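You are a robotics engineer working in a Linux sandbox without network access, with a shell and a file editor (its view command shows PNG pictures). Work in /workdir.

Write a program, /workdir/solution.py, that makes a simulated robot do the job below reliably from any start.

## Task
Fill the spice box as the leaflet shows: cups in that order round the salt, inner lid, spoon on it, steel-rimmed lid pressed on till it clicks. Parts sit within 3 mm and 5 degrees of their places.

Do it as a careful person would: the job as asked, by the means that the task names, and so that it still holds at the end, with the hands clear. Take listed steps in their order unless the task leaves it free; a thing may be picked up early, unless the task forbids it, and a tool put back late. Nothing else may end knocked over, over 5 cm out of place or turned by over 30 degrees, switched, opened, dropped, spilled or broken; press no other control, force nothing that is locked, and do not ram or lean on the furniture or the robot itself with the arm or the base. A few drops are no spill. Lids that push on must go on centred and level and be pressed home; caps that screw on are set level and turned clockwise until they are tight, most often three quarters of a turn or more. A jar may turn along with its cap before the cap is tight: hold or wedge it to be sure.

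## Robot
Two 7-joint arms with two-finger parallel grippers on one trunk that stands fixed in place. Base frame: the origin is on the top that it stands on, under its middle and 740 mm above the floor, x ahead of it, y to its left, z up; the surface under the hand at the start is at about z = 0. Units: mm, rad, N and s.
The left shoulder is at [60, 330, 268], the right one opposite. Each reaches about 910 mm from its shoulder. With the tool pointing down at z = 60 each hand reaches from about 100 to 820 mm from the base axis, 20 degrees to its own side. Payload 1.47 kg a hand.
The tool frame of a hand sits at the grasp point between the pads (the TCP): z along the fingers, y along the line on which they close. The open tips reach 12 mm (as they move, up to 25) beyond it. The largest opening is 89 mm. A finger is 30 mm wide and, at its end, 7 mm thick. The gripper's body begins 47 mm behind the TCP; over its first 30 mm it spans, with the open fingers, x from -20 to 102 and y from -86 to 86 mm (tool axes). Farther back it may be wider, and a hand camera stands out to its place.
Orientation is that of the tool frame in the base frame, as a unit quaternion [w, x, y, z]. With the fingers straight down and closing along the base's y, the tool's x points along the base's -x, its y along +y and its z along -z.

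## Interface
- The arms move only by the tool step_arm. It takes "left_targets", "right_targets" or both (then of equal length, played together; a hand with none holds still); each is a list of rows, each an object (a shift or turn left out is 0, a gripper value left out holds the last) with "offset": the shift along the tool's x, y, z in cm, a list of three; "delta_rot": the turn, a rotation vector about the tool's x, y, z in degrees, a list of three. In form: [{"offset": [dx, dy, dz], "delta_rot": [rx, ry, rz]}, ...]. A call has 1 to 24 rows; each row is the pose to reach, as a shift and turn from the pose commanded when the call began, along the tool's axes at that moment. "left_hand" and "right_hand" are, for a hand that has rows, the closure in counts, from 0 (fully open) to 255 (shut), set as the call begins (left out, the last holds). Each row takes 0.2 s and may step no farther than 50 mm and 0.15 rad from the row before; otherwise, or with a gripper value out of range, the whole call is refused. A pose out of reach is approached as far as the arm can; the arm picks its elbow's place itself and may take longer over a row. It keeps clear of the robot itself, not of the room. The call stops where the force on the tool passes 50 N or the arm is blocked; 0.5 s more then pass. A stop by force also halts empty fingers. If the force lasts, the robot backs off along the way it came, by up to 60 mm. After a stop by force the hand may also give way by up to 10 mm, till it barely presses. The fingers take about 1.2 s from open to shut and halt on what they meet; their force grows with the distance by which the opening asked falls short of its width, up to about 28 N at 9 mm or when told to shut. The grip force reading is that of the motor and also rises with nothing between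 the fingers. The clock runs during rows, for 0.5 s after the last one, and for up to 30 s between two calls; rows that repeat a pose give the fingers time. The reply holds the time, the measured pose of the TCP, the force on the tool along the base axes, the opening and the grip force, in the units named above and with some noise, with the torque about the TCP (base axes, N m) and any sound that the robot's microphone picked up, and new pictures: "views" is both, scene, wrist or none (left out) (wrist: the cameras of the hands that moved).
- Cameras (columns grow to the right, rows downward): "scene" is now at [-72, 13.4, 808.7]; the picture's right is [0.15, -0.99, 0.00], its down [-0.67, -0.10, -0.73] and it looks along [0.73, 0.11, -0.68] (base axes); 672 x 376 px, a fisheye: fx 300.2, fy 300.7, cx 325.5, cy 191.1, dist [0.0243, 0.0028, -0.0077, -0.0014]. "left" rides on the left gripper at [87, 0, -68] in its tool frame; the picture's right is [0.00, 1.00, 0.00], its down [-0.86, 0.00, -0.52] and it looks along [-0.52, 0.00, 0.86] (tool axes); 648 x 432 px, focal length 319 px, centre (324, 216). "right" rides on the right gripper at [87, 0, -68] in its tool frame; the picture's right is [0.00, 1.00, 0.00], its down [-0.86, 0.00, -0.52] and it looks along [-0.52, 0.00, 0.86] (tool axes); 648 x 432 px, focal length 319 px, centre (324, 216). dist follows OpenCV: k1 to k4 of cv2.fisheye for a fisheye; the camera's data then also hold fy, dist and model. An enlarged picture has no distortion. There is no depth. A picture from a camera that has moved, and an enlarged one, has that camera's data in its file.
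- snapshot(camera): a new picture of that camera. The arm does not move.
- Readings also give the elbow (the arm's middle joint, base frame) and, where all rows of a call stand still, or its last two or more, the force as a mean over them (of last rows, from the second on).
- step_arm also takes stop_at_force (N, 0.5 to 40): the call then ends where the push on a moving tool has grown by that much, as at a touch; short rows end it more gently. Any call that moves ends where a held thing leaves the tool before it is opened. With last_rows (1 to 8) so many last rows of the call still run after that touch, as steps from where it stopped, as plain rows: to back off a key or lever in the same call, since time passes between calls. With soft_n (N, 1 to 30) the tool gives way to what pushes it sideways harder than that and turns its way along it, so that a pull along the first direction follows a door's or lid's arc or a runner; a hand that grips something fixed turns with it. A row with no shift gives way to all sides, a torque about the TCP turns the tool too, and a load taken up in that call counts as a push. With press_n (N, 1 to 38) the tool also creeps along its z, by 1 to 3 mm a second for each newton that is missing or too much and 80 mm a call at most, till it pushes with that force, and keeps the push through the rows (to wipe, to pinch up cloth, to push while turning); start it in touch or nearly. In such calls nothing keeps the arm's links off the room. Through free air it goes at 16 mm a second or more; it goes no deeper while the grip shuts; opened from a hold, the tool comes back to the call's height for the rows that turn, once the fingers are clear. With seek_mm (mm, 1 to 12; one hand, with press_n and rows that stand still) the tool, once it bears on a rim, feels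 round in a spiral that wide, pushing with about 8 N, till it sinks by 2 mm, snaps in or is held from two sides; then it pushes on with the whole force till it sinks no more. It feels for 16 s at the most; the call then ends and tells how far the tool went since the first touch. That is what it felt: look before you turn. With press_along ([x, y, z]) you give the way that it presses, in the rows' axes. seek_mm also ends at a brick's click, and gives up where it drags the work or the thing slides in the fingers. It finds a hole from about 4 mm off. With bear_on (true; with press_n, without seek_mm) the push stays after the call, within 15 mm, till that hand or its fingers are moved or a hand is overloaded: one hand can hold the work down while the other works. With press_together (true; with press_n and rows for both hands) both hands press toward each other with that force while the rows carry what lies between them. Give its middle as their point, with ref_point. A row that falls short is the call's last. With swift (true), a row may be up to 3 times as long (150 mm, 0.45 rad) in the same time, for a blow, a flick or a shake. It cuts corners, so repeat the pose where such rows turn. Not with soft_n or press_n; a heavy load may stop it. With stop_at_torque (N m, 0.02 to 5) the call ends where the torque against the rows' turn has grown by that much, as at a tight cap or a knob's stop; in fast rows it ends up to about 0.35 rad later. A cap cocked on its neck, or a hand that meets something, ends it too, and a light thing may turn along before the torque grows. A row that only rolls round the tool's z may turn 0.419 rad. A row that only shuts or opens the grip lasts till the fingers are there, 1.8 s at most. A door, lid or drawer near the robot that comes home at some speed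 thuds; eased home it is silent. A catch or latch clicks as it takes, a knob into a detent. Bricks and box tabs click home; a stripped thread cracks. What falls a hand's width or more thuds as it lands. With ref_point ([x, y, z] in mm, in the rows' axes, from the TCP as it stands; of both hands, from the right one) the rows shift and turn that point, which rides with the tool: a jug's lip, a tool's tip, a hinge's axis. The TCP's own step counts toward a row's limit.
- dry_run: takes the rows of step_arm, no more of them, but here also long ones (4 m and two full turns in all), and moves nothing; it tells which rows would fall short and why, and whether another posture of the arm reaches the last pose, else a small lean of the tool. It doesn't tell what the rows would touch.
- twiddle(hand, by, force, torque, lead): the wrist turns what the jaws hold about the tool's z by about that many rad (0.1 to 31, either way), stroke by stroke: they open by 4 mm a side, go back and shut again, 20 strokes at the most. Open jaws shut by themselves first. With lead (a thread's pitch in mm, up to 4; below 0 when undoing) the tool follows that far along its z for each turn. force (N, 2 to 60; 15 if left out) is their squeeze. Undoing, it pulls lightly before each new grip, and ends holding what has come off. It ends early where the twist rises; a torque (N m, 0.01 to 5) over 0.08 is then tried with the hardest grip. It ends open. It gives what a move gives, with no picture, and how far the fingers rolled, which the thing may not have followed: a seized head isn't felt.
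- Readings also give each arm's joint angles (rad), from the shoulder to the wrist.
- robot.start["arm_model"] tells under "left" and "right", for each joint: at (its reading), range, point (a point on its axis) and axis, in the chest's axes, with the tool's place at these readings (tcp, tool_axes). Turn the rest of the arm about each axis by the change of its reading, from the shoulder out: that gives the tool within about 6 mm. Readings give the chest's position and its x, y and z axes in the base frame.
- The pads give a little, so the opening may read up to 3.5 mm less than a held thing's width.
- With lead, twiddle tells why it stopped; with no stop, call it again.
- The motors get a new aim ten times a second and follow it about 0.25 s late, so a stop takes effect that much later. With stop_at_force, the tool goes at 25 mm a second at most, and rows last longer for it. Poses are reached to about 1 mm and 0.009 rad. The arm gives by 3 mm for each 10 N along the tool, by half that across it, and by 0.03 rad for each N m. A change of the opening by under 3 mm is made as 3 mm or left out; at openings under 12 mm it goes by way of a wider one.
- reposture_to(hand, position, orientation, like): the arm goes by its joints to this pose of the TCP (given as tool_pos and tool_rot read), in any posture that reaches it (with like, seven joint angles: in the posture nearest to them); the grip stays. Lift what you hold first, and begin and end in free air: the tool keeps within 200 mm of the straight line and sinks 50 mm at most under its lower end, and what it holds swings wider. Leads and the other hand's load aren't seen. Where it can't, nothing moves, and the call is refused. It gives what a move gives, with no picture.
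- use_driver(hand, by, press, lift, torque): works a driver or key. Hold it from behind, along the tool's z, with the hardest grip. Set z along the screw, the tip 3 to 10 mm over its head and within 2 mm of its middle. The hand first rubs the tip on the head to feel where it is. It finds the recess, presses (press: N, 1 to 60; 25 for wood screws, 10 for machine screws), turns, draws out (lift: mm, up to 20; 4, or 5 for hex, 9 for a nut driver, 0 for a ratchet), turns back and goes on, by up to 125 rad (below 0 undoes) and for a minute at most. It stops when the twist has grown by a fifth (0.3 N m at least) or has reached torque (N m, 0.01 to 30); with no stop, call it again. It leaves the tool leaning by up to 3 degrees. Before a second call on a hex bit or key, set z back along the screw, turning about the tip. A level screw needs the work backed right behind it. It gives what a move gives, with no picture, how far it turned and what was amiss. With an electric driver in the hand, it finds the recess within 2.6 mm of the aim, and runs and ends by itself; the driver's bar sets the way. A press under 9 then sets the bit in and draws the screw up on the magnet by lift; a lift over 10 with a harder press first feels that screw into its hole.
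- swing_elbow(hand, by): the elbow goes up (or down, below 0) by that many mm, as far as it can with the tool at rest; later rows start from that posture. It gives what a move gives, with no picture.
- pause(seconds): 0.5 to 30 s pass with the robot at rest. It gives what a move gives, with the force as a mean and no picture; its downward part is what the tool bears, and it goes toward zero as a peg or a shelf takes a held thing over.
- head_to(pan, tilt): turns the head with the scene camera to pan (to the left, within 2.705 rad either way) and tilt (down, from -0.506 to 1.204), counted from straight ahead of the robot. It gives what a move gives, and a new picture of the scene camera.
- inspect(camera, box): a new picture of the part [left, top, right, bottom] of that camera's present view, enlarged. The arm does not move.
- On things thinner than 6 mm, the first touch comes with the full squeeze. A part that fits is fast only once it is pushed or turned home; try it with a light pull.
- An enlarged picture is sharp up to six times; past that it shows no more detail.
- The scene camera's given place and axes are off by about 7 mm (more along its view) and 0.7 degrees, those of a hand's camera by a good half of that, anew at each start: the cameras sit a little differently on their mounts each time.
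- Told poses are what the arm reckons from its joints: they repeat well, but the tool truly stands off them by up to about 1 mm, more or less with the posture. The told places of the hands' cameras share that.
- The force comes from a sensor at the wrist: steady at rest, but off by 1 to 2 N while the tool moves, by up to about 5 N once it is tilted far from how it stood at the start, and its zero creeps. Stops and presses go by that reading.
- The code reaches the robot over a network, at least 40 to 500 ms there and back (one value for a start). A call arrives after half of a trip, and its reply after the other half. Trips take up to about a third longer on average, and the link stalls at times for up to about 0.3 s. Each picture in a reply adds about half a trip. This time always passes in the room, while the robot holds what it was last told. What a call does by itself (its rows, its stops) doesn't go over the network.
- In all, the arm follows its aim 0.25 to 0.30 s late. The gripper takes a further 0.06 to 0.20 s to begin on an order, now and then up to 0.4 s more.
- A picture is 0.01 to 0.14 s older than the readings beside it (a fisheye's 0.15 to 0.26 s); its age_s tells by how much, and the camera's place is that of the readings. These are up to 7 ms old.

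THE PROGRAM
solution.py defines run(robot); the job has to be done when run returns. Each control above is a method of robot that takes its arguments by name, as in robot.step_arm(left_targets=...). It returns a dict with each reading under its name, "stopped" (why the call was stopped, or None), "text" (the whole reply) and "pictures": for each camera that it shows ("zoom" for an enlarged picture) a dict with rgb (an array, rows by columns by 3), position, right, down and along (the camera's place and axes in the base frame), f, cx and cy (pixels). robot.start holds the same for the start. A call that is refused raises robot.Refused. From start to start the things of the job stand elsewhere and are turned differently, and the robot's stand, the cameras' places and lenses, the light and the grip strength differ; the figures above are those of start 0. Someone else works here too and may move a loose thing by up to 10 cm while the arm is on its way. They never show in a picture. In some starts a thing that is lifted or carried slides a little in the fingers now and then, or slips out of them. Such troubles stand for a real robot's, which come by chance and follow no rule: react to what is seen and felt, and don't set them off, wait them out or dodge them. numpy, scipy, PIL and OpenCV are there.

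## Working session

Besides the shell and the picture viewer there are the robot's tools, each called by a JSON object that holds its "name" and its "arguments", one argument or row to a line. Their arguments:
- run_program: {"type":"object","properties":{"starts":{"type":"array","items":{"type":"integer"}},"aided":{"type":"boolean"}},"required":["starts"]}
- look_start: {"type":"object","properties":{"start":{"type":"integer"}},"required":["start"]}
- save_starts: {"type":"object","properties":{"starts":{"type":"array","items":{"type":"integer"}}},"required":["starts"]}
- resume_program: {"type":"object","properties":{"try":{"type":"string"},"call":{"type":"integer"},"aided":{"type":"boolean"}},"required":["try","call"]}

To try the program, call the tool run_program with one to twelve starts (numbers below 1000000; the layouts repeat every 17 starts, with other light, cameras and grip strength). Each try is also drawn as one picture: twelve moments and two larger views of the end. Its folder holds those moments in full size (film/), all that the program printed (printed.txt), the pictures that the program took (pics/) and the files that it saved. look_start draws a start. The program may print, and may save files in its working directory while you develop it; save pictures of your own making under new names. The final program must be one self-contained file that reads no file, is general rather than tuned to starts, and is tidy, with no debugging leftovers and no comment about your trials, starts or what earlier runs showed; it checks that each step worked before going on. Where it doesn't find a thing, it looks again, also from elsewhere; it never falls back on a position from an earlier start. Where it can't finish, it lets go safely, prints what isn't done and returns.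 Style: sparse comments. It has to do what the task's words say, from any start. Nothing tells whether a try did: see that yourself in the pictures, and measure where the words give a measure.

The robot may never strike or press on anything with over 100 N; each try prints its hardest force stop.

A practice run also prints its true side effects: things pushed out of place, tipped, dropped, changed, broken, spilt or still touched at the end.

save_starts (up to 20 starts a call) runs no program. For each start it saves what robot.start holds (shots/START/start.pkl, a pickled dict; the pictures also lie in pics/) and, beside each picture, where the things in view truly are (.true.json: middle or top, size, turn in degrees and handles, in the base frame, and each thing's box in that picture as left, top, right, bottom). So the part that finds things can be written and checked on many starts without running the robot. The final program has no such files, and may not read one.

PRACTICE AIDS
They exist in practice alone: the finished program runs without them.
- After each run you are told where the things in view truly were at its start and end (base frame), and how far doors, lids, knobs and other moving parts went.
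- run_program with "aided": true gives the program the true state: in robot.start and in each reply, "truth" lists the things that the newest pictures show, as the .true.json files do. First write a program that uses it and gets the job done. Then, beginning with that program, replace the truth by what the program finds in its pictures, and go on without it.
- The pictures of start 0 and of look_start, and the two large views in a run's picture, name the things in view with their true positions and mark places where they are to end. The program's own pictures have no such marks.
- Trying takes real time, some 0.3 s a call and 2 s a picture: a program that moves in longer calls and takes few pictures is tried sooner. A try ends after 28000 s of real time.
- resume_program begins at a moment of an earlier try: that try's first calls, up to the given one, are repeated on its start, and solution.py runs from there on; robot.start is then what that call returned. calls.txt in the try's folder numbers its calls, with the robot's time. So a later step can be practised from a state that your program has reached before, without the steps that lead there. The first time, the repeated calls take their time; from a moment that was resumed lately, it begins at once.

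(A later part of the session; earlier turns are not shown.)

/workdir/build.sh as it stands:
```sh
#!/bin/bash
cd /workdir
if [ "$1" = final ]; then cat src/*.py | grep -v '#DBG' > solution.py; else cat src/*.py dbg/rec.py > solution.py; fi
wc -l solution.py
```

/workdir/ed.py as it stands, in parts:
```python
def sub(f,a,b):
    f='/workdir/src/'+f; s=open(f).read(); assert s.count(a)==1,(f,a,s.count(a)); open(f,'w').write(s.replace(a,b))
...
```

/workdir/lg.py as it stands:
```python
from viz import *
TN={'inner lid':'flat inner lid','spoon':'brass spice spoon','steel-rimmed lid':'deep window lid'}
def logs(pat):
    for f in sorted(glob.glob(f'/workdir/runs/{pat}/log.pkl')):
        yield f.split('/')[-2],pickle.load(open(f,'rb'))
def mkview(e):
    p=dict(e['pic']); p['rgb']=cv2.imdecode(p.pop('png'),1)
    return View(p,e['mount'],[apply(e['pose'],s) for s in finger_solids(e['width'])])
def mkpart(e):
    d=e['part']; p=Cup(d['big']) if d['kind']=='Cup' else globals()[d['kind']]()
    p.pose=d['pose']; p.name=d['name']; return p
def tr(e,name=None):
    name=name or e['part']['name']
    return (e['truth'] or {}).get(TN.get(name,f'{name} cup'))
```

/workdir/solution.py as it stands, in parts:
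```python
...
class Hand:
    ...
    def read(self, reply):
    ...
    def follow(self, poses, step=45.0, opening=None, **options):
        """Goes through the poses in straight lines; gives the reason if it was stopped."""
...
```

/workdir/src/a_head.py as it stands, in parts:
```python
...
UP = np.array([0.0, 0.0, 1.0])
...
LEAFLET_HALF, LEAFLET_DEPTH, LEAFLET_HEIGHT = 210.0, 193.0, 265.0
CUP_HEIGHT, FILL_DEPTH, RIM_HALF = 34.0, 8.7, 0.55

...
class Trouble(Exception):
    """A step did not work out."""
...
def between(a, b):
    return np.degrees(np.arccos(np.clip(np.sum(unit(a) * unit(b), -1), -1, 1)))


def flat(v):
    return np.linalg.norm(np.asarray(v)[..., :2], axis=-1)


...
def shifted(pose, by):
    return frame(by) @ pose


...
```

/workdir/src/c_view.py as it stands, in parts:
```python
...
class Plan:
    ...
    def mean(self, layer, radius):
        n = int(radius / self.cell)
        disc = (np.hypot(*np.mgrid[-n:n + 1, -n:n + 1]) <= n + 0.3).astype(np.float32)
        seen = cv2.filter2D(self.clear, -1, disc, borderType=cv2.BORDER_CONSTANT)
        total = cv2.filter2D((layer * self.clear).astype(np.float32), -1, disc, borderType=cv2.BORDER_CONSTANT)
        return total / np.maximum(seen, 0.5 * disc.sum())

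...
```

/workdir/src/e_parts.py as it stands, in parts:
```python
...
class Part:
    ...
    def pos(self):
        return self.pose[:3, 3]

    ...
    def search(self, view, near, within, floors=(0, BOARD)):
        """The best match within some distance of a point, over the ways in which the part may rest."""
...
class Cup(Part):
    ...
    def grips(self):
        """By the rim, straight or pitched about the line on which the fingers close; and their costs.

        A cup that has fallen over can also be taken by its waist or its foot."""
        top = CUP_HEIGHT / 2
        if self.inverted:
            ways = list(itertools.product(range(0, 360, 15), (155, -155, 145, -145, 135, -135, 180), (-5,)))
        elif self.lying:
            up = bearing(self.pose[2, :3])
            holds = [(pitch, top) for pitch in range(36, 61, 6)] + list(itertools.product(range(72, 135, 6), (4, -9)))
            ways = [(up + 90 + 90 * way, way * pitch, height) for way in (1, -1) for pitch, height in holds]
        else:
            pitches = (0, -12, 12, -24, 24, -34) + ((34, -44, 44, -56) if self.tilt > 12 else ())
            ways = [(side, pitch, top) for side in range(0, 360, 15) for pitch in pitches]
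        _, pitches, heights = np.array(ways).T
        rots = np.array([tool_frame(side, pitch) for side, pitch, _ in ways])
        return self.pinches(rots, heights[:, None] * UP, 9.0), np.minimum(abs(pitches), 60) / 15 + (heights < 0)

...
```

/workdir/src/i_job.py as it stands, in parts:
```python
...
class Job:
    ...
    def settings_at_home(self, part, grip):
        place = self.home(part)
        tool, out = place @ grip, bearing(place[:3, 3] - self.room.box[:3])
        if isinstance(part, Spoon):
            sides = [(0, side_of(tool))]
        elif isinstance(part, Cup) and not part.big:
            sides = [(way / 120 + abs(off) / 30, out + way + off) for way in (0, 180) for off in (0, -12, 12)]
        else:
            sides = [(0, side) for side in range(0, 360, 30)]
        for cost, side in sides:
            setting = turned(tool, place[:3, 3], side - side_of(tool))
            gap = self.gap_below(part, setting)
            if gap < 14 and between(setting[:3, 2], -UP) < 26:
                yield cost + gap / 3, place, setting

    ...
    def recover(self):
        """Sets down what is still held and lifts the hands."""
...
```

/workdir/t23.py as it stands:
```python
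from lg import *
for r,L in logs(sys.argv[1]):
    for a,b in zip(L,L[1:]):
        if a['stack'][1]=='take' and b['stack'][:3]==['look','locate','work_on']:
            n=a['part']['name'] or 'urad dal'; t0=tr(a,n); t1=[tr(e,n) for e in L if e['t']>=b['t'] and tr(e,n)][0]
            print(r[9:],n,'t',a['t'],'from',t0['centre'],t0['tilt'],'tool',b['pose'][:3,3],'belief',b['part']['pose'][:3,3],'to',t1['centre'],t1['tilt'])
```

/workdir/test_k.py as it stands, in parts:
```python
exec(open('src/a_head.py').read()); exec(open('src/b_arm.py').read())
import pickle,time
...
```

{"name": "run_program", "arguments": {
  "starts": [102,103,112,114,115,116,117],
  "aided": true
}}

```text
start 102: the program ran to its end; ended at 710 s after 495 calls; force stops 0; side effects: none; picture: runs/018_start102/film.png
truly, at the start (base frame, mm): round spice box middle [340.0, -50.0, 37.0], turned -90.0 degrees; turmeric cup middle [215.0, -207.0, 29.0], turned 28.0 degrees; mustard seed cup middle [156.0, -17.0, 17.0], turned -114.0 degrees; chilli powder cup middle [184.0, 297.0, 23.0], turned -128.0 degrees; urad dal cup middle [179.0, -331.0, 17.0], turned 117.0 degrees; cumin seed cup middle [500.0, 0.0, 29.0], turned -90.0 degrees; red lentil cup middle [237.0, 146.0, 29.0], turned 2.0 degrees; cardamom cup middle [495.0, -65.0, 29.0], turned -103.0 degrees; coriander seed cup middle [286.0, -295.0, 29.0], turned 171.0 degrees; salt cup middle [301.0, 358.0, 29.0], turned 158.0 degrees; flat inner lid middle [420.0, 195.0, 22.0], turned -90.0 degrees; brass spice spoon middle [308.0, -428.0, 26.0], turned -90.0 degrees; deep window lid middle [485.0, -332.0, 36.0], turned 22.0 degrees; blue work board middle [370.0, -50.0, 10.0], turned -90.0 degrees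; spice box leaflet middle [646.0, 161.0, 133.0], turned -90.0 degrees
truly, at the end (base frame, mm): round spice box middle [340.0, -50.0, 37.0], turned -90.0 degrees; turmeric cup middle [406.0, -50.0, 33.0], turned 87.0 degrees; mustard seed cup middle [388.0, -2.0, 33.0], turned -62.0 degrees; chilli powder cup middle [340.0, 16.0, 33.0], turned -71.0 degrees; urad dal cup middle [292.0, -2.0, 33.0], turned -91.0 degrees; cumin seed cup middle [273.0, -50.0, 33.0], turned -60.0 degrees; red lentil cup middle [292.0, -97.0, 33.0], turned 117.0 degrees; cardamom cup middle [341.0, -117.0, 33.0], turned -117.0 degrees; coriander seed cup middle [388.0, -97.0, 33.0], turned -176.0 degrees; salt cup middle [340.0, -51.0, 33.0], turned 76.0 degrees; flat inner lid middle [341.0, -49.0, 60.0], turned -130.0 degrees; brass spice spoon middle [290.0, -51.0, 59.0], turned -90.0 degrees; deep window lid middle [340.0, -50.0, 76.0], turned 63.0 degrees

start 103: the program ran to its end; ended at 764 s after 517 calls; force stops 0; side effects: none; picture: runs/018_start103/film.png
truly, at the start (base frame, mm): round spice box middle [340.0, -150.0, 37.0], turned -90.0 degrees; turmeric cup middle [217.0, -576.0, 29.0], turned -70.0 degrees; mustard seed cup middle [215.0, 215.0, 29.0], turned 87.0 degrees; chilli powder cup middle [254.0, 79.0, 29.0], turned -96.0 degrees; urad dal cup middle [157.0, -410.0, 17.0], turned 5.0 degrees; cumin seed cup middle [484.0, -52.0, 29.0], turned 168.0 degrees; red lentil cup middle [172.0, 15.0, 17.0], turned -103.0 degrees; cardamom cup middle [509.0, -192.0, 29.0], turned 73.0 degrees; coriander seed cup middle [152.0, -238.0, 17.0], turned -83.0 degrees; salt cup middle [233.0, 294.0, 25.0], turned 171.0 degrees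; flat inner lid middle [420.0, 95.0, 22.0], turned -90.0 degrees; brass spice spoon middle [308.0, -528.0, 26.0], turned -90.0 degrees; deep window lid middle [480.0, -381.0, 36.0], turned 90.0 degrees; spice box leaflet middle [645.0, 50.0, 133.0], turned -90.0 degrees; blue work board middle [370.0, -150.0, 10.0], turned -90.0 degrees
truly, at the end (base frame, mm): round spice box middle [340.0, -150.0, 37.0], turned -90.0 degrees; turmeric cup middle [407.0, -149.0, 33.0], turned 70.0 degrees; mustard seed cup middle [388.0, -103.0, 33.0], turned 55.0 degrees; chilli powder cup middle [339.0, -83.0, 33.0], turned -65.0 degrees; urad dal cup middle [293.0, -103.0, 33.0], turned 171.0 degrees; cumin seed cup middle [274.0, -150.0, 33.0], turned 170.0 degrees; red lentil cup middle [294.0, -197.0, 33.0], turned -145.0 degrees; cardamom cup middle [341.0, -217.0, 33.0], turned 88.0 degrees; coriander seed cup middle [387.0, -198.0, 33.0], turned 174.0 degrees; salt cup middle [341.0, -150.0, 33.0], turned 79.0 degrees; flat inner lid middle [342.0, -149.0, 60.0], turned -120.0 degrees; brass spice spoon middle [290.0, -150.0, 59.0], turned -90.0 degrees; deep window lid middle [340.0, -150.0, 76.0], turned 119.0 degrees

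start 112: the program ran to its end; ended at 681 s after 446 calls; force stops 0; side effects: none; picture: runs/018_start112/film.png
truly, at the start (base frame, mm): round spice box middle [340.0, -50.0, 37.0], turned -90.0 degrees; turmeric cup middle [179.0, -39.0, 17.0], turned -10.0 degrees; mustard seed cup middle [283.0, 211.0, 29.0], turned 2.0 degrees; chilli powder cup middle [173.0, 21.0, 17.0], turned -179.0 degrees; urad dal cup middle [180.0, -231.0, 17.0], turned 70.0 degrees; cumin seed cup middle [497.0, 34.0, 29.0], turned -27.0 degrees; red lentil cup middle [154.0, 183.0, 17.0], turned 159.0 degrees; cardamom cup middle [505.0, -64.0, 29.0], turned -16.0 degrees; coriander seed cup middle [249.0, -432.0, 29.0], turned 109.0 degrees; salt cup middle [215.0, 356.0, 29.0], turned 118.0 degrees; flat inner lid middle [420.0, 195.0, 22.0], turned -90.0 degrees; brass spice spoon middle [308.0, -428.0, 26.0], turned -90.0 degrees; deep window lid middle [478.0, -328.0, 36.0], turned 76.0 degrees; blue work board middle [370.0, -50.0, 10.0], turned -90.0 degrees; spice box leaflet middle [645.0, 150.0, 133.0], turned -90.0 degrees
truly, at the end (base frame, mm): round spice box middle [340.0, -50.0, 37.0], turned -90.0 degrees; turmeric cup middle [406.0, -50.0, 33.0], turned -2.0 degrees; mustard seed cup middle [387.0, -2.0, 33.0], turned 63.0 degrees; chilli powder cup middle [339.0, 17.0, 33.0], turned -178.0 degrees; urad dal cup middle [293.0, -2.0, 33.0], turned 131.0 degrees; cumin seed cup middle [273.0, -50.0, 33.0], turned 1.0 degrees; red lentil cup middle [293.0, -97.0, 33.0], turned 146.0 degrees; cardamom cup middle [341.0, -117.0, 33.0], turned -28.0 degrees; coriander seed cup middle [387.0, -97.0, 33.0], turned 176.0 degrees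; salt cup middle [341.0, -50.0, 33.0], turned 46.0 degrees; flat inner lid middle [340.0, -49.0, 60.0], turned -130.0 degrees; brass spice spoon middle [290.0, -51.0, 59.0], turned -89.0 degrees; deep window lid middle [340.0, -50.0, 76.0], turned 116.0 degrees

start 114: the program ran to its end; ended at 624 s after 456 calls; force stops 0; side effects: none; picture: runs/018_start114/film.png
truly, at the start (base frame, mm): round spice box middle [340.0, -50.0, 37.0], turned -90.0 degrees; turmeric cup middle [246.0, -307.0, 29.0], turned 113.0 degrees; mustard seed cup middle [246.0, 325.0, 29.0], turned 68.0 degrees; chilli powder cup middle [179.0, 15.0, 22.0], turned 180.0 degrees; urad dal cup middle [173.0, -278.0, 17.0], turned 63.0 degrees; cumin seed cup middle [487.0, 42.0, 29.0], turned 6.0 degrees; red lentil cup middle [160.0, 74.0, 17.0], turned -81.0 degrees; cardamom cup middle [492.0, -59.0, 29.0], turned 84.0 degrees; coriander seed cup middle [177.0, -424.0, 17.0], turned -144.0 degrees; salt cup middle [153.0, 193.0, 17.0], turned 88.0 degrees; flat inner lid middle [420.0, 195.0, 22.0], turned -90.0 degrees; brass spice spoon middle [308.0, -428.0, 26.0], turned -90.0 degrees; deep window lid middle [462.0, -393.0, 36.0], turned 11.0 degrees; spice box leaflet middle [645.0, 150.0, 133.0], turned -90.0 degrees; blue work board middle [370.0, -50.0, 10.0], turned -90.0 degrees
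truly, at the end (base frame, mm): round spice box middle [340.0, -50.0, 37.0], turned -90.0 degrees; turmeric cup middle [407.0, -50.0, 33.0], turned 139.0 degrees; mustard seed cup middle [387.0, -2.0, 33.0], turned 78.0 degrees; chilli powder cup middle [340.0, 17.0, 33.0], turned -147.0 degrees; urad dal cup middle [293.0, -3.0, 33.0], turned -160.0 degrees; cumin seed cup middle [272.0, -50.0, 33.0], turned 32.0 degrees; red lentil cup middle [293.0, -97.0, 33.0], turned -97.0 degrees; cardamom cup middle [340.0, -117.0, 33.0], turned 92.0 degrees; coriander seed cup middle [388.0, -96.0, 33.0], turned -21.0 degrees; salt cup middle [341.0, -50.0, 33.0], turned 88.0 degrees; flat inner lid middle [340.0, -50.0, 60.0], turned -130.0 degrees; brass spice spoon middle [291.0, -51.0, 59.0], turned -90.0 degrees; deep window lid middle [340.0, -50.0, 76.0], turned 61.0 degrees

start 115: the program ran to its end; ended at 809 s after 521 calls; force stops 0; side effects: none; picture: runs/018_start115/film.png
truly, at the start (base frame, mm): round spice box middle [340.0, -50.0, 37.0], turned -90.0 degrees; turmeric cup middle [207.0, -241.0, 29.0], turned -62.0 degrees; mustard seed cup middle [180.0, 20.0, 22.0], turned 163.0 degrees; chilli powder cup middle [171.0, 179.0, 17.0], turned -46.0 degrees; urad dal cup middle [170.0, -329.0, 17.0], turned 114.0 degrees; cumin seed cup middle [500.0, 0.0, 29.0], turned -90.0 degrees; red lentil cup middle [277.0, 181.0, 29.0], turned 145.0 degrees; cardamom cup middle [532.0, -157.0, 29.0], turned 159.0 degrees; coriander seed cup middle [168.0, -118.0, 17.0], turned -171.0 degrees; salt cup middle [221.0, 372.0, 29.0], turned 87.0 degrees; flat inner lid middle [420.0, 195.0, 22.0], turned -90.0 degrees; brass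 spice spoon middle [308.0, -428.0, 26.0], turned -90.0 degrees; deep window lid middle [495.0, -348.0, 36.0], turned 174.0 degrees; spice box leaflet middle [645.0, 150.0, 133.0], turned -90.0 degrees; blue work board middle [370.0, -50.0, 10.0], turned -90.0 degrees
truly, at the end (base frame, mm): round spice box middle [340.0, -50.0, 37.0], turned -90.0 degrees; turmeric cup middle [407.0, -49.0, 33.0], turned -45.0 degrees; mustard seed cup middle [388.0, -3.0, 33.0], turned -109.0 degrees; chilli powder cup middle [339.0, 17.0, 33.0], turned -50.0 degrees; urad dal cup middle [293.0, -3.0, 33.0], turned -119.0 degrees; cumin seed cup middle [274.0, -50.0, 33.0], turned -109.0 degrees; red lentil cup middle [293.0, -98.0, 33.0], turned 11.0 degrees; cardamom cup middle [341.0, -117.0, 33.0], turned 146.0 degrees; coriander seed cup middle [387.0, -98.0, 33.0], turned -154.0 degrees; salt cup middle [340.0, -51.0, 33.0], turned 26.0 degrees; flat inner lid middle [340.0, -51.0, 60.0], turned -130.0 degrees; brass spice spoon middle [289.0, -52.0, 59.0], turned -90.0 degrees; deep window lid middle [340.0, -50.0, 76.0], turned -136.0 degrees

start 116: the program ran to its end; ended at 753 s after 541 calls; force stops 0; side effects: none; picture: runs/018_start116/film.png
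truly, at the start (base frame, mm): round spice box middle [340.0, -150.0, 37.0], turned -90.0 degrees; turmeric cup middle [151.0, -144.0, 17.0], turned 98.0 degrees; mustard seed cup middle [176.0, 229.0, 17.0], turned 82.0 degrees; chilli powder cup middle [168.0, 135.0, 17.0], turned 101.0 degrees; cumin seed cup middle [500.0, -100.0, 29.0], turned -90.0 degrees; red lentil cup middle [153.0, 42.0, 17.0], turned 28.0 degrees; cardamom cup middle [523.0, -219.0, 29.0], turned 116.0 degrees; coriander seed cup middle [249.0, -348.0, 29.0], turned 167.0 degrees; salt cup middle [275.0, 82.0, 29.0], turned -73.0 degrees; flat inner lid middle [420.0, 95.0, 22.0], turned -90.0 degrees; brass spice spoon middle [308.0, -528.0, 26.0], turned -90.0 degrees; deep window lid middle [502.0, -440.0, 36.0], turned -166.0 degrees; blue work board middle [370.0, -150.0, 10.0], turned -90.0 degrees; spice box leaflet middle [650.0, 67.0, 133.0], turned -90.0 degrees
truly, at the end (base frame, mm): round spice box middle [340.0, -150.0, 37.0], turned -90.0 degrees; turmeric cup middle [407.0, -150.0, 33.0], turned 51.0 degrees; mustard seed cup middle [387.0, -103.0, 33.0], turned 135.0 degrees; chilli powder cup middle [340.0, -83.0, 33.0], turned 71.0 degrees; urad dal cup middle [293.0, -103.0, 33.0], turned 132.0 degrees; cumin seed cup middle [273.0, -151.0, 33.0], turned -62.0 degrees; red lentil cup middle [292.0, -198.0, 33.0], turned -1.0 degrees; cardamom cup middle [340.0, -216.0, 33.0], turned 91.0 degrees; coriander seed cup middle [387.0, -197.0, 33.0], turned -152.0 degrees; salt cup middle [341.0, -150.0, 33.0], turned -88.0 degrees; flat inner lid middle [340.0, -149.0, 60.0], turned -120.0 degrees; brass spice spoon middle [290.0, -152.0, 59.0], turned -90.0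 degrees; deep window lid middle [340.0, -150.0, 76.0], turned -125.0 degrees

start 117: the program ran to its end; ended at 678 s after 462 calls; force stops 0; side effects: none; picture: runs/018_start117/film.png
truly, at the start (base frame, mm): round spice box middle [340.0, 50.0, 37.0], turned -90.0 degrees; turmeric cup middle [173.0, -248.0, 17.0], turned 176.0 degrees; mustard seed cup middle [156.0, 248.0, 17.0], turned -20.0 degrees; chilli powder cup middle [181.0, 3.0, 17.0], turned 169.0 degrees; urad dal cup middle [147.0, -81.0, 17.0], turned -93.0 degrees; cumin seed cup middle [494.0, 132.0, 29.0], turned 119.0 degrees; red lentil cup middle [147.0, 106.0, 17.0], turned -18.0 degrees; cardamom cup middle [560.0, -38.0, 22.0], turned 94.0 degrees; coriander seed cup middle [186.0, -361.0, 23.0], turned -78.0 degrees; salt cup middle [316.0, 450.0, 29.0], turned -69.0 degrees; flat inner lid middle [420.0, 295.0, 22.0], turned -90.0 degrees; brass spice spoon middle [308.0, -328.0, 26.0], turned -90.0 degrees; deep window lid middle [506.0, -223.0, 36.0], turned 52.0 degrees; blue work board middle [370.0, 50.0, 10.0], turned -90.0 degrees; spice box leaflet middle [647.0, 248.0, 133.0], turned -89.0 degrees
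truly, at the end (base frame, mm): round spice box middle [340.0, 50.0, 37.0], turned -90.0 degrees; turmeric cup middle [408.0, 50.0, 33.0], turned 138.0 degrees; mustard seed cup middle [386.0, 98.0, 33.0], turned 103.0 degrees; chilli powder cup middle [340.0, 116.0, 33.0], turned -174.0 degrees; urad dal cup middle [293.0, 97.0, 33.0], turned -55.0 degrees; cumin seed cup middle [273.0, 51.0, 33.0], turned 145.0 degrees; red lentil cup middle [293.0, 3.0, 33.0], turned -36.0 degrees; cardamom cup middle [339.0, -17.0, 33.0], turned 83.0 degrees; coriander seed cup middle [388.0, 3.0, 33.0], turned 28.0 degrees; salt cup middle [341.0, 49.0, 33.0], turned -144.0 degrees; flat inner lid middle [341.0, 50.0, 60.0], turned -131.0 degrees; brass spice spoon middle [290.0, 51.0, 59.0], turned -90.0 degrees; deep window lid middle [340.0, 50.0, 76.0], turned 92.0 degrees
```

```bash
cd /workdir && python3 t23.py '018_*'; grep -H 'in hand' runs/018_*/printed.txt | python3 -c "
import sys,re
import numpy as np
A=[]
for l in sys.stdin:
    v=[float(x) for x in re.findall(r'-?\d+\.?\d*',l.split('in hand')[1])]; A.append(v)
    if max(abs(v[0]),abs(v[2]))>2.6 or v[3]>4 or v[4]<0.6: print(l.strip()[9:18],v)
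print(len(A),np.mean(A,0),np.std(A,0))
"; grep -h 'Trying\|STOP' runs/018_*/printed.txt | cut -c1-70| sort | uniq -c; grep -c aside runs/018_*/printed.txt | cut -d: -f2 | tr '\n' ' '; grep -h '  down' runs/018_*/printed.txt | awk '$2>2.5' | cut -c1-60;  grep -h 'plan' runs/018_start112/printed.txt | cut -c1-70 | head -30
```

```text
102 salt t 102.1 from [301.0, 358.0, 29.0] 0 tool [300.9 356.2 174.5] belief [301.24 356.16  25.  ] to [303.0, 358.0, 29.0] 0
102 cardamom t 414.8 from [495.0, -65.0, 29.0] 0 tool [498.  -64.8 176. ] belief [496.78 -64.58  25.  ] to [495.0, -63.0, 29.0] 0
102 red lentil t 524.9 from [271.0, 281.0, 29.0] 0 tool [345.3 152.8 174.8] belief [338.15 164.14  25.  ] to [336.0, 217.0, 36.0] 15
103 chilli powder t 190.9 from [251.0, 133.0, 29.0] 0 tool [252.4  79.9 175.4] belief [252.83  79.66  29.83] to [251.0, 133.0, 29.0] 0
103 chilli powder t 234.8 from [271.0, 160.0, 29.0] 0 tool [330.9  12.9 175. ] belief [330.97  12.56  25.  ] to [294.0, 45.0, 32.0] 84
114 coriander seed t 317.0 from [126.0, -438.0, 17.0] 0 tool [ 234.9 -456.5  175.1] belief [ 179.83 -425.4    17.84] to [116.0, -441.0, 17.0] 0
115 mustard seed t 333.7 from [249.0, 300.0, 29.0] 0 tool [386.5 137.7 174. ] belief [374.57 130.76  25.  ] to [349.0, 185.0, 32.0] 0
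115 red lentil t 575.4 from [277.0, 181.0, 29.0] 0 tool [269.5 206.8 175.1] belief [268.89 206.43  25.  ] to [251.0, 153.0, 32.0] 84
116 mustard seed t 245.3 from [248.0, 222.0, 29.0] 0 tool [374.3  44.3 175.2] belief [361.31  41.75  25.  ] to [368.0, 138.0, 35.0] 84
116 mustard seed t 302.9 from [259.0, 126.0, 29.0] 0 tool [269. 193. 176.] belief [268.76 192.85  29.82] to [257.0, 113.0, 29.0] 0
116 mustard seed t 317.8 from [257.0, 113.0, 29.0] 0 tool [307.9  43.6 174.9] belief [308.15  41.95  25.  ] to [249.0, 112.0, 32.0] 84
117 red lentil t 488.9 from [250.0, 220.0, 29.0] 0 tool [274.2 205.5 174.2] belief [254.75 217.53  25.  ] to [252.0, 202.0, 29.0] 0
start103/ [-3.0, 0.9, 1.8, 0.8, 0.9]
start114/ [-3.0, 0.5, 1.1, 0.4, 0.82]
start114/ [-2.3, 0.1, 0.2, 4.7, 0.73]
start116/ [0.6, -0.6, 3.9, 0.3, 0.87]
start117/ [0.4, 0.0, 5.1, 0.3, 0.88]
84 [-0.70952381  0.025       0.5797619   0.79880952  0.86369048] [0.86156268 0.68710486 1.05636165 0.64853205 0.07655965]
      1    STOP stopped in row 1 (right hand): the held thing left the tool; t
      1    STOP stopped in row 10 (left hand): the held thing left the tool; t
      1    STOP stopped in row 2 (left hand): the held thing left the tool; th
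      1    STOP stopped in row 3 (left hand): the held thing left the tool; th
      1    STOP stopped in row 5 (right hand): the held thing left the tool; t
      1    STOP stopped in row 6 (left hand): the held thing left the tool; th
      2    STOP stopped in row 9 (left hand): the held thing left the tool; th
      1    STOP stopped in row 9 (right hand): the held thing left the tool; t
      1 Trying again: the cardamom slipped out of the fingers
      1 Trying again: the chilli powder is not where it was
      1 Trying again: the chilli powder slipped out of the fingers
      1 Trying again: the coriander seed is not where it was
      1 Trying again: the mustard seed is not where it was
      3 Trying again: the mustard seed slipped out of the fingers
      3 Trying again: the red lentil slipped out of the fingers
      1 Trying again: the salt slipped out of the fingers
7 8 7 7 7 9 7  plan salt True left 4.0 side 15 lean 24 [-0.2 -0.5 -0.   2.7  0.   1.
 plan urad dal True right 4.1 side 75 lean 0 [ 0.3 -0.5  0.2  2.7 -3. 
 plan chilli powder False right 0.8 side 105 lean 0 [ 1.3 -0.3 -0.   2
 plan chilli powder True left 6.8 side 90 lean 0 [ 0.8 -0.6  0.   2.8 
 plan mustard seed False right 1.2 side -15 lean 0 [ 1.2  0.4 -0.   1.
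 plan mustard seed True left 9.3 side -15 lean 12 [ 0.3 -0.6  0.   2.8
 plan turmeric False right 0.8 side -15 lean 0 [ 1.2 -0.5 -0.   2.7 -0
 plan turmeric True left 6.8 side 0 lean 0 [ 0.8 -0.6 -0.   2.8  0.   
 plan coriander seed False right 2.8 side -15 lean 12 [-0.5 -0.6  0.  
 plan coriander seed True right 7.7 side -60 lean 0 [ 0.3 -0.9  0.   2
 plan cardamom False right 1.1 side -30 lean 0 [ 0.5  0.2 -0.   2.  -0
 plan cardamom True right 6.9 side -75 lean 0 [ 0.4  0.1 -0.   2.2  0.
 plan red lentil False left 2.6 side -60 lean 12 [ 1.  -0.7  0.   2.8 
 plan red lentil True left 6.8 side 240 lean 0 [ 0.8 -0.6  0.   2.8 -0
 plan cumin seed False right 1.2 side 255 lean 0 [ 0.7  0.4 -0.   1.7 
 plan cumin seed True left 6.8 side 195 lean 0 [ 0.8 -0.6  0.   2.8 -0
 plan inner lid True left 0.8 side -20 lean 1 [ 0.4 -0.2  0.   2.4 -0.
 plan spoon True right 2.4 side -90 lean 0 [-0.4 -0.6  0.   2.8 -0.   
 plan steel-rimmed lid True right 0.9 side 260 lean 0 [ 0.  -0.1  0.  
```

```bash
cd /workdir && python3 - <<'E'
from ed import *
sub('e_parts.py',"heights[:, None] * UP, 9.0)","heights[:, None] * UP, 9.0 if self.lying else CUP_HOLD)")
sub('a_head.py',"CUP_HEIGHT, FILL_DEPTH, RIM_HALF = 34.0, 8.7, 0.55","CUP_HEIGHT, CUP_HOLD, FILL_DEPTH, RIM_HALF = 34.0, 12.0, 8.7, 0.55")
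sub('i_job.py',"""            if gap < 14 and between(setting[:3, 2], -UP) < 26:
                yield cost + gap / 3, place, setting""","""            if gap < CUP_HOLD + 5.5 and between(setting[:3, 2], -UP) < 26:
                yield cost + max(gap - CUP_HOLD, 0) / 3, place, setting""")
E
cat > dbg/inject.py <<'E'

# ---- development: let go in mid-carry
_carry, _work, _done = Job.carry, Job.work_on, set()
def _inj_carry(self, hand, part, grip, poses, **o):
    rng = np.random.default_rng(int(hand.reply['t'] * 10))
    if len(poses) == 11 and part.name and part.name not in _done:
        _done.add(part.name)
        if rng.random() < (P_CUP if isinstance(part, Cup) else P_OTHER):
            k = int(rng.integers(*K_RANGE))
            hand.follow(poses[:k], step=35)
            hand.follow(poses[k:k + 2], step=35, opening=part.width + 16)
            print('INJECT', part.name, k, hand.reply['t'])
            part.pose = hand.pose @ np.linalg.inv(grip)
            self.holding = None
            part.pose = shifted(part.pose, (25 - part.pos[2]) * UP)
            raise Trouble('injected slip')
    return _carry(self, hand, part, grip, poses, **o)
def _inj_work(self, part, done):
    try:
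        _work(self, part, done)
    except Trouble as t:
        print('FAILED', part.name, t)
        self.recover()
        raise
Job.carry, Job.work_on = _inj_carry, _inj_work
E
cat > inj.sh <<'E'
#!/bin/bash
cd /workdir; ./build.sh; echo "P_CUP, P_OTHER, K_RANGE = $1, $2, ($3, $4)" >> solution.py; cat dbg/inject.py >> solution.py
E
chmod +x inj.sh; ./inj.sh 0.3 0.8 2 8
cat > t25.py <<'E'
from lg import *
import re
for r,L in logs(sys.argv[1]):
    txt=open(f'runs/{r}/printed.txt').read()
    for m in re.finditer(r'INJECT (.*) (\d+) ([\d.]+)\n',txt):
        n,t=m.group(1),float(m.group(3)); T=[(tr(e,n),e['box']) for e in L if e['t']>t+0.6 and tr(e,n)]
        rest=txt[m.end():]; d=re.search(r'(DONE|FAILED) '+n+r' (.*)',rest)
        tries=rest[:d.start()].count('Trying') if d else -1
        c=np.array(T[0][0]['centre']) if T else None
        print(r[9:],n[:9],'k',m.group(2),'rel box',T and (c[:2]-T[0][1][:2]).round(0),'r',T and round(flat(c-T[0][1][:3])),'z',T and c[2],'tilt',T and T[0][0]['tilt'],d and d.group(1),tries,d and (round(float(d.group(2).split()[0])-t) if d.group(1)=='DONE' else ''))
E
```

```text
1576 solution.py
```

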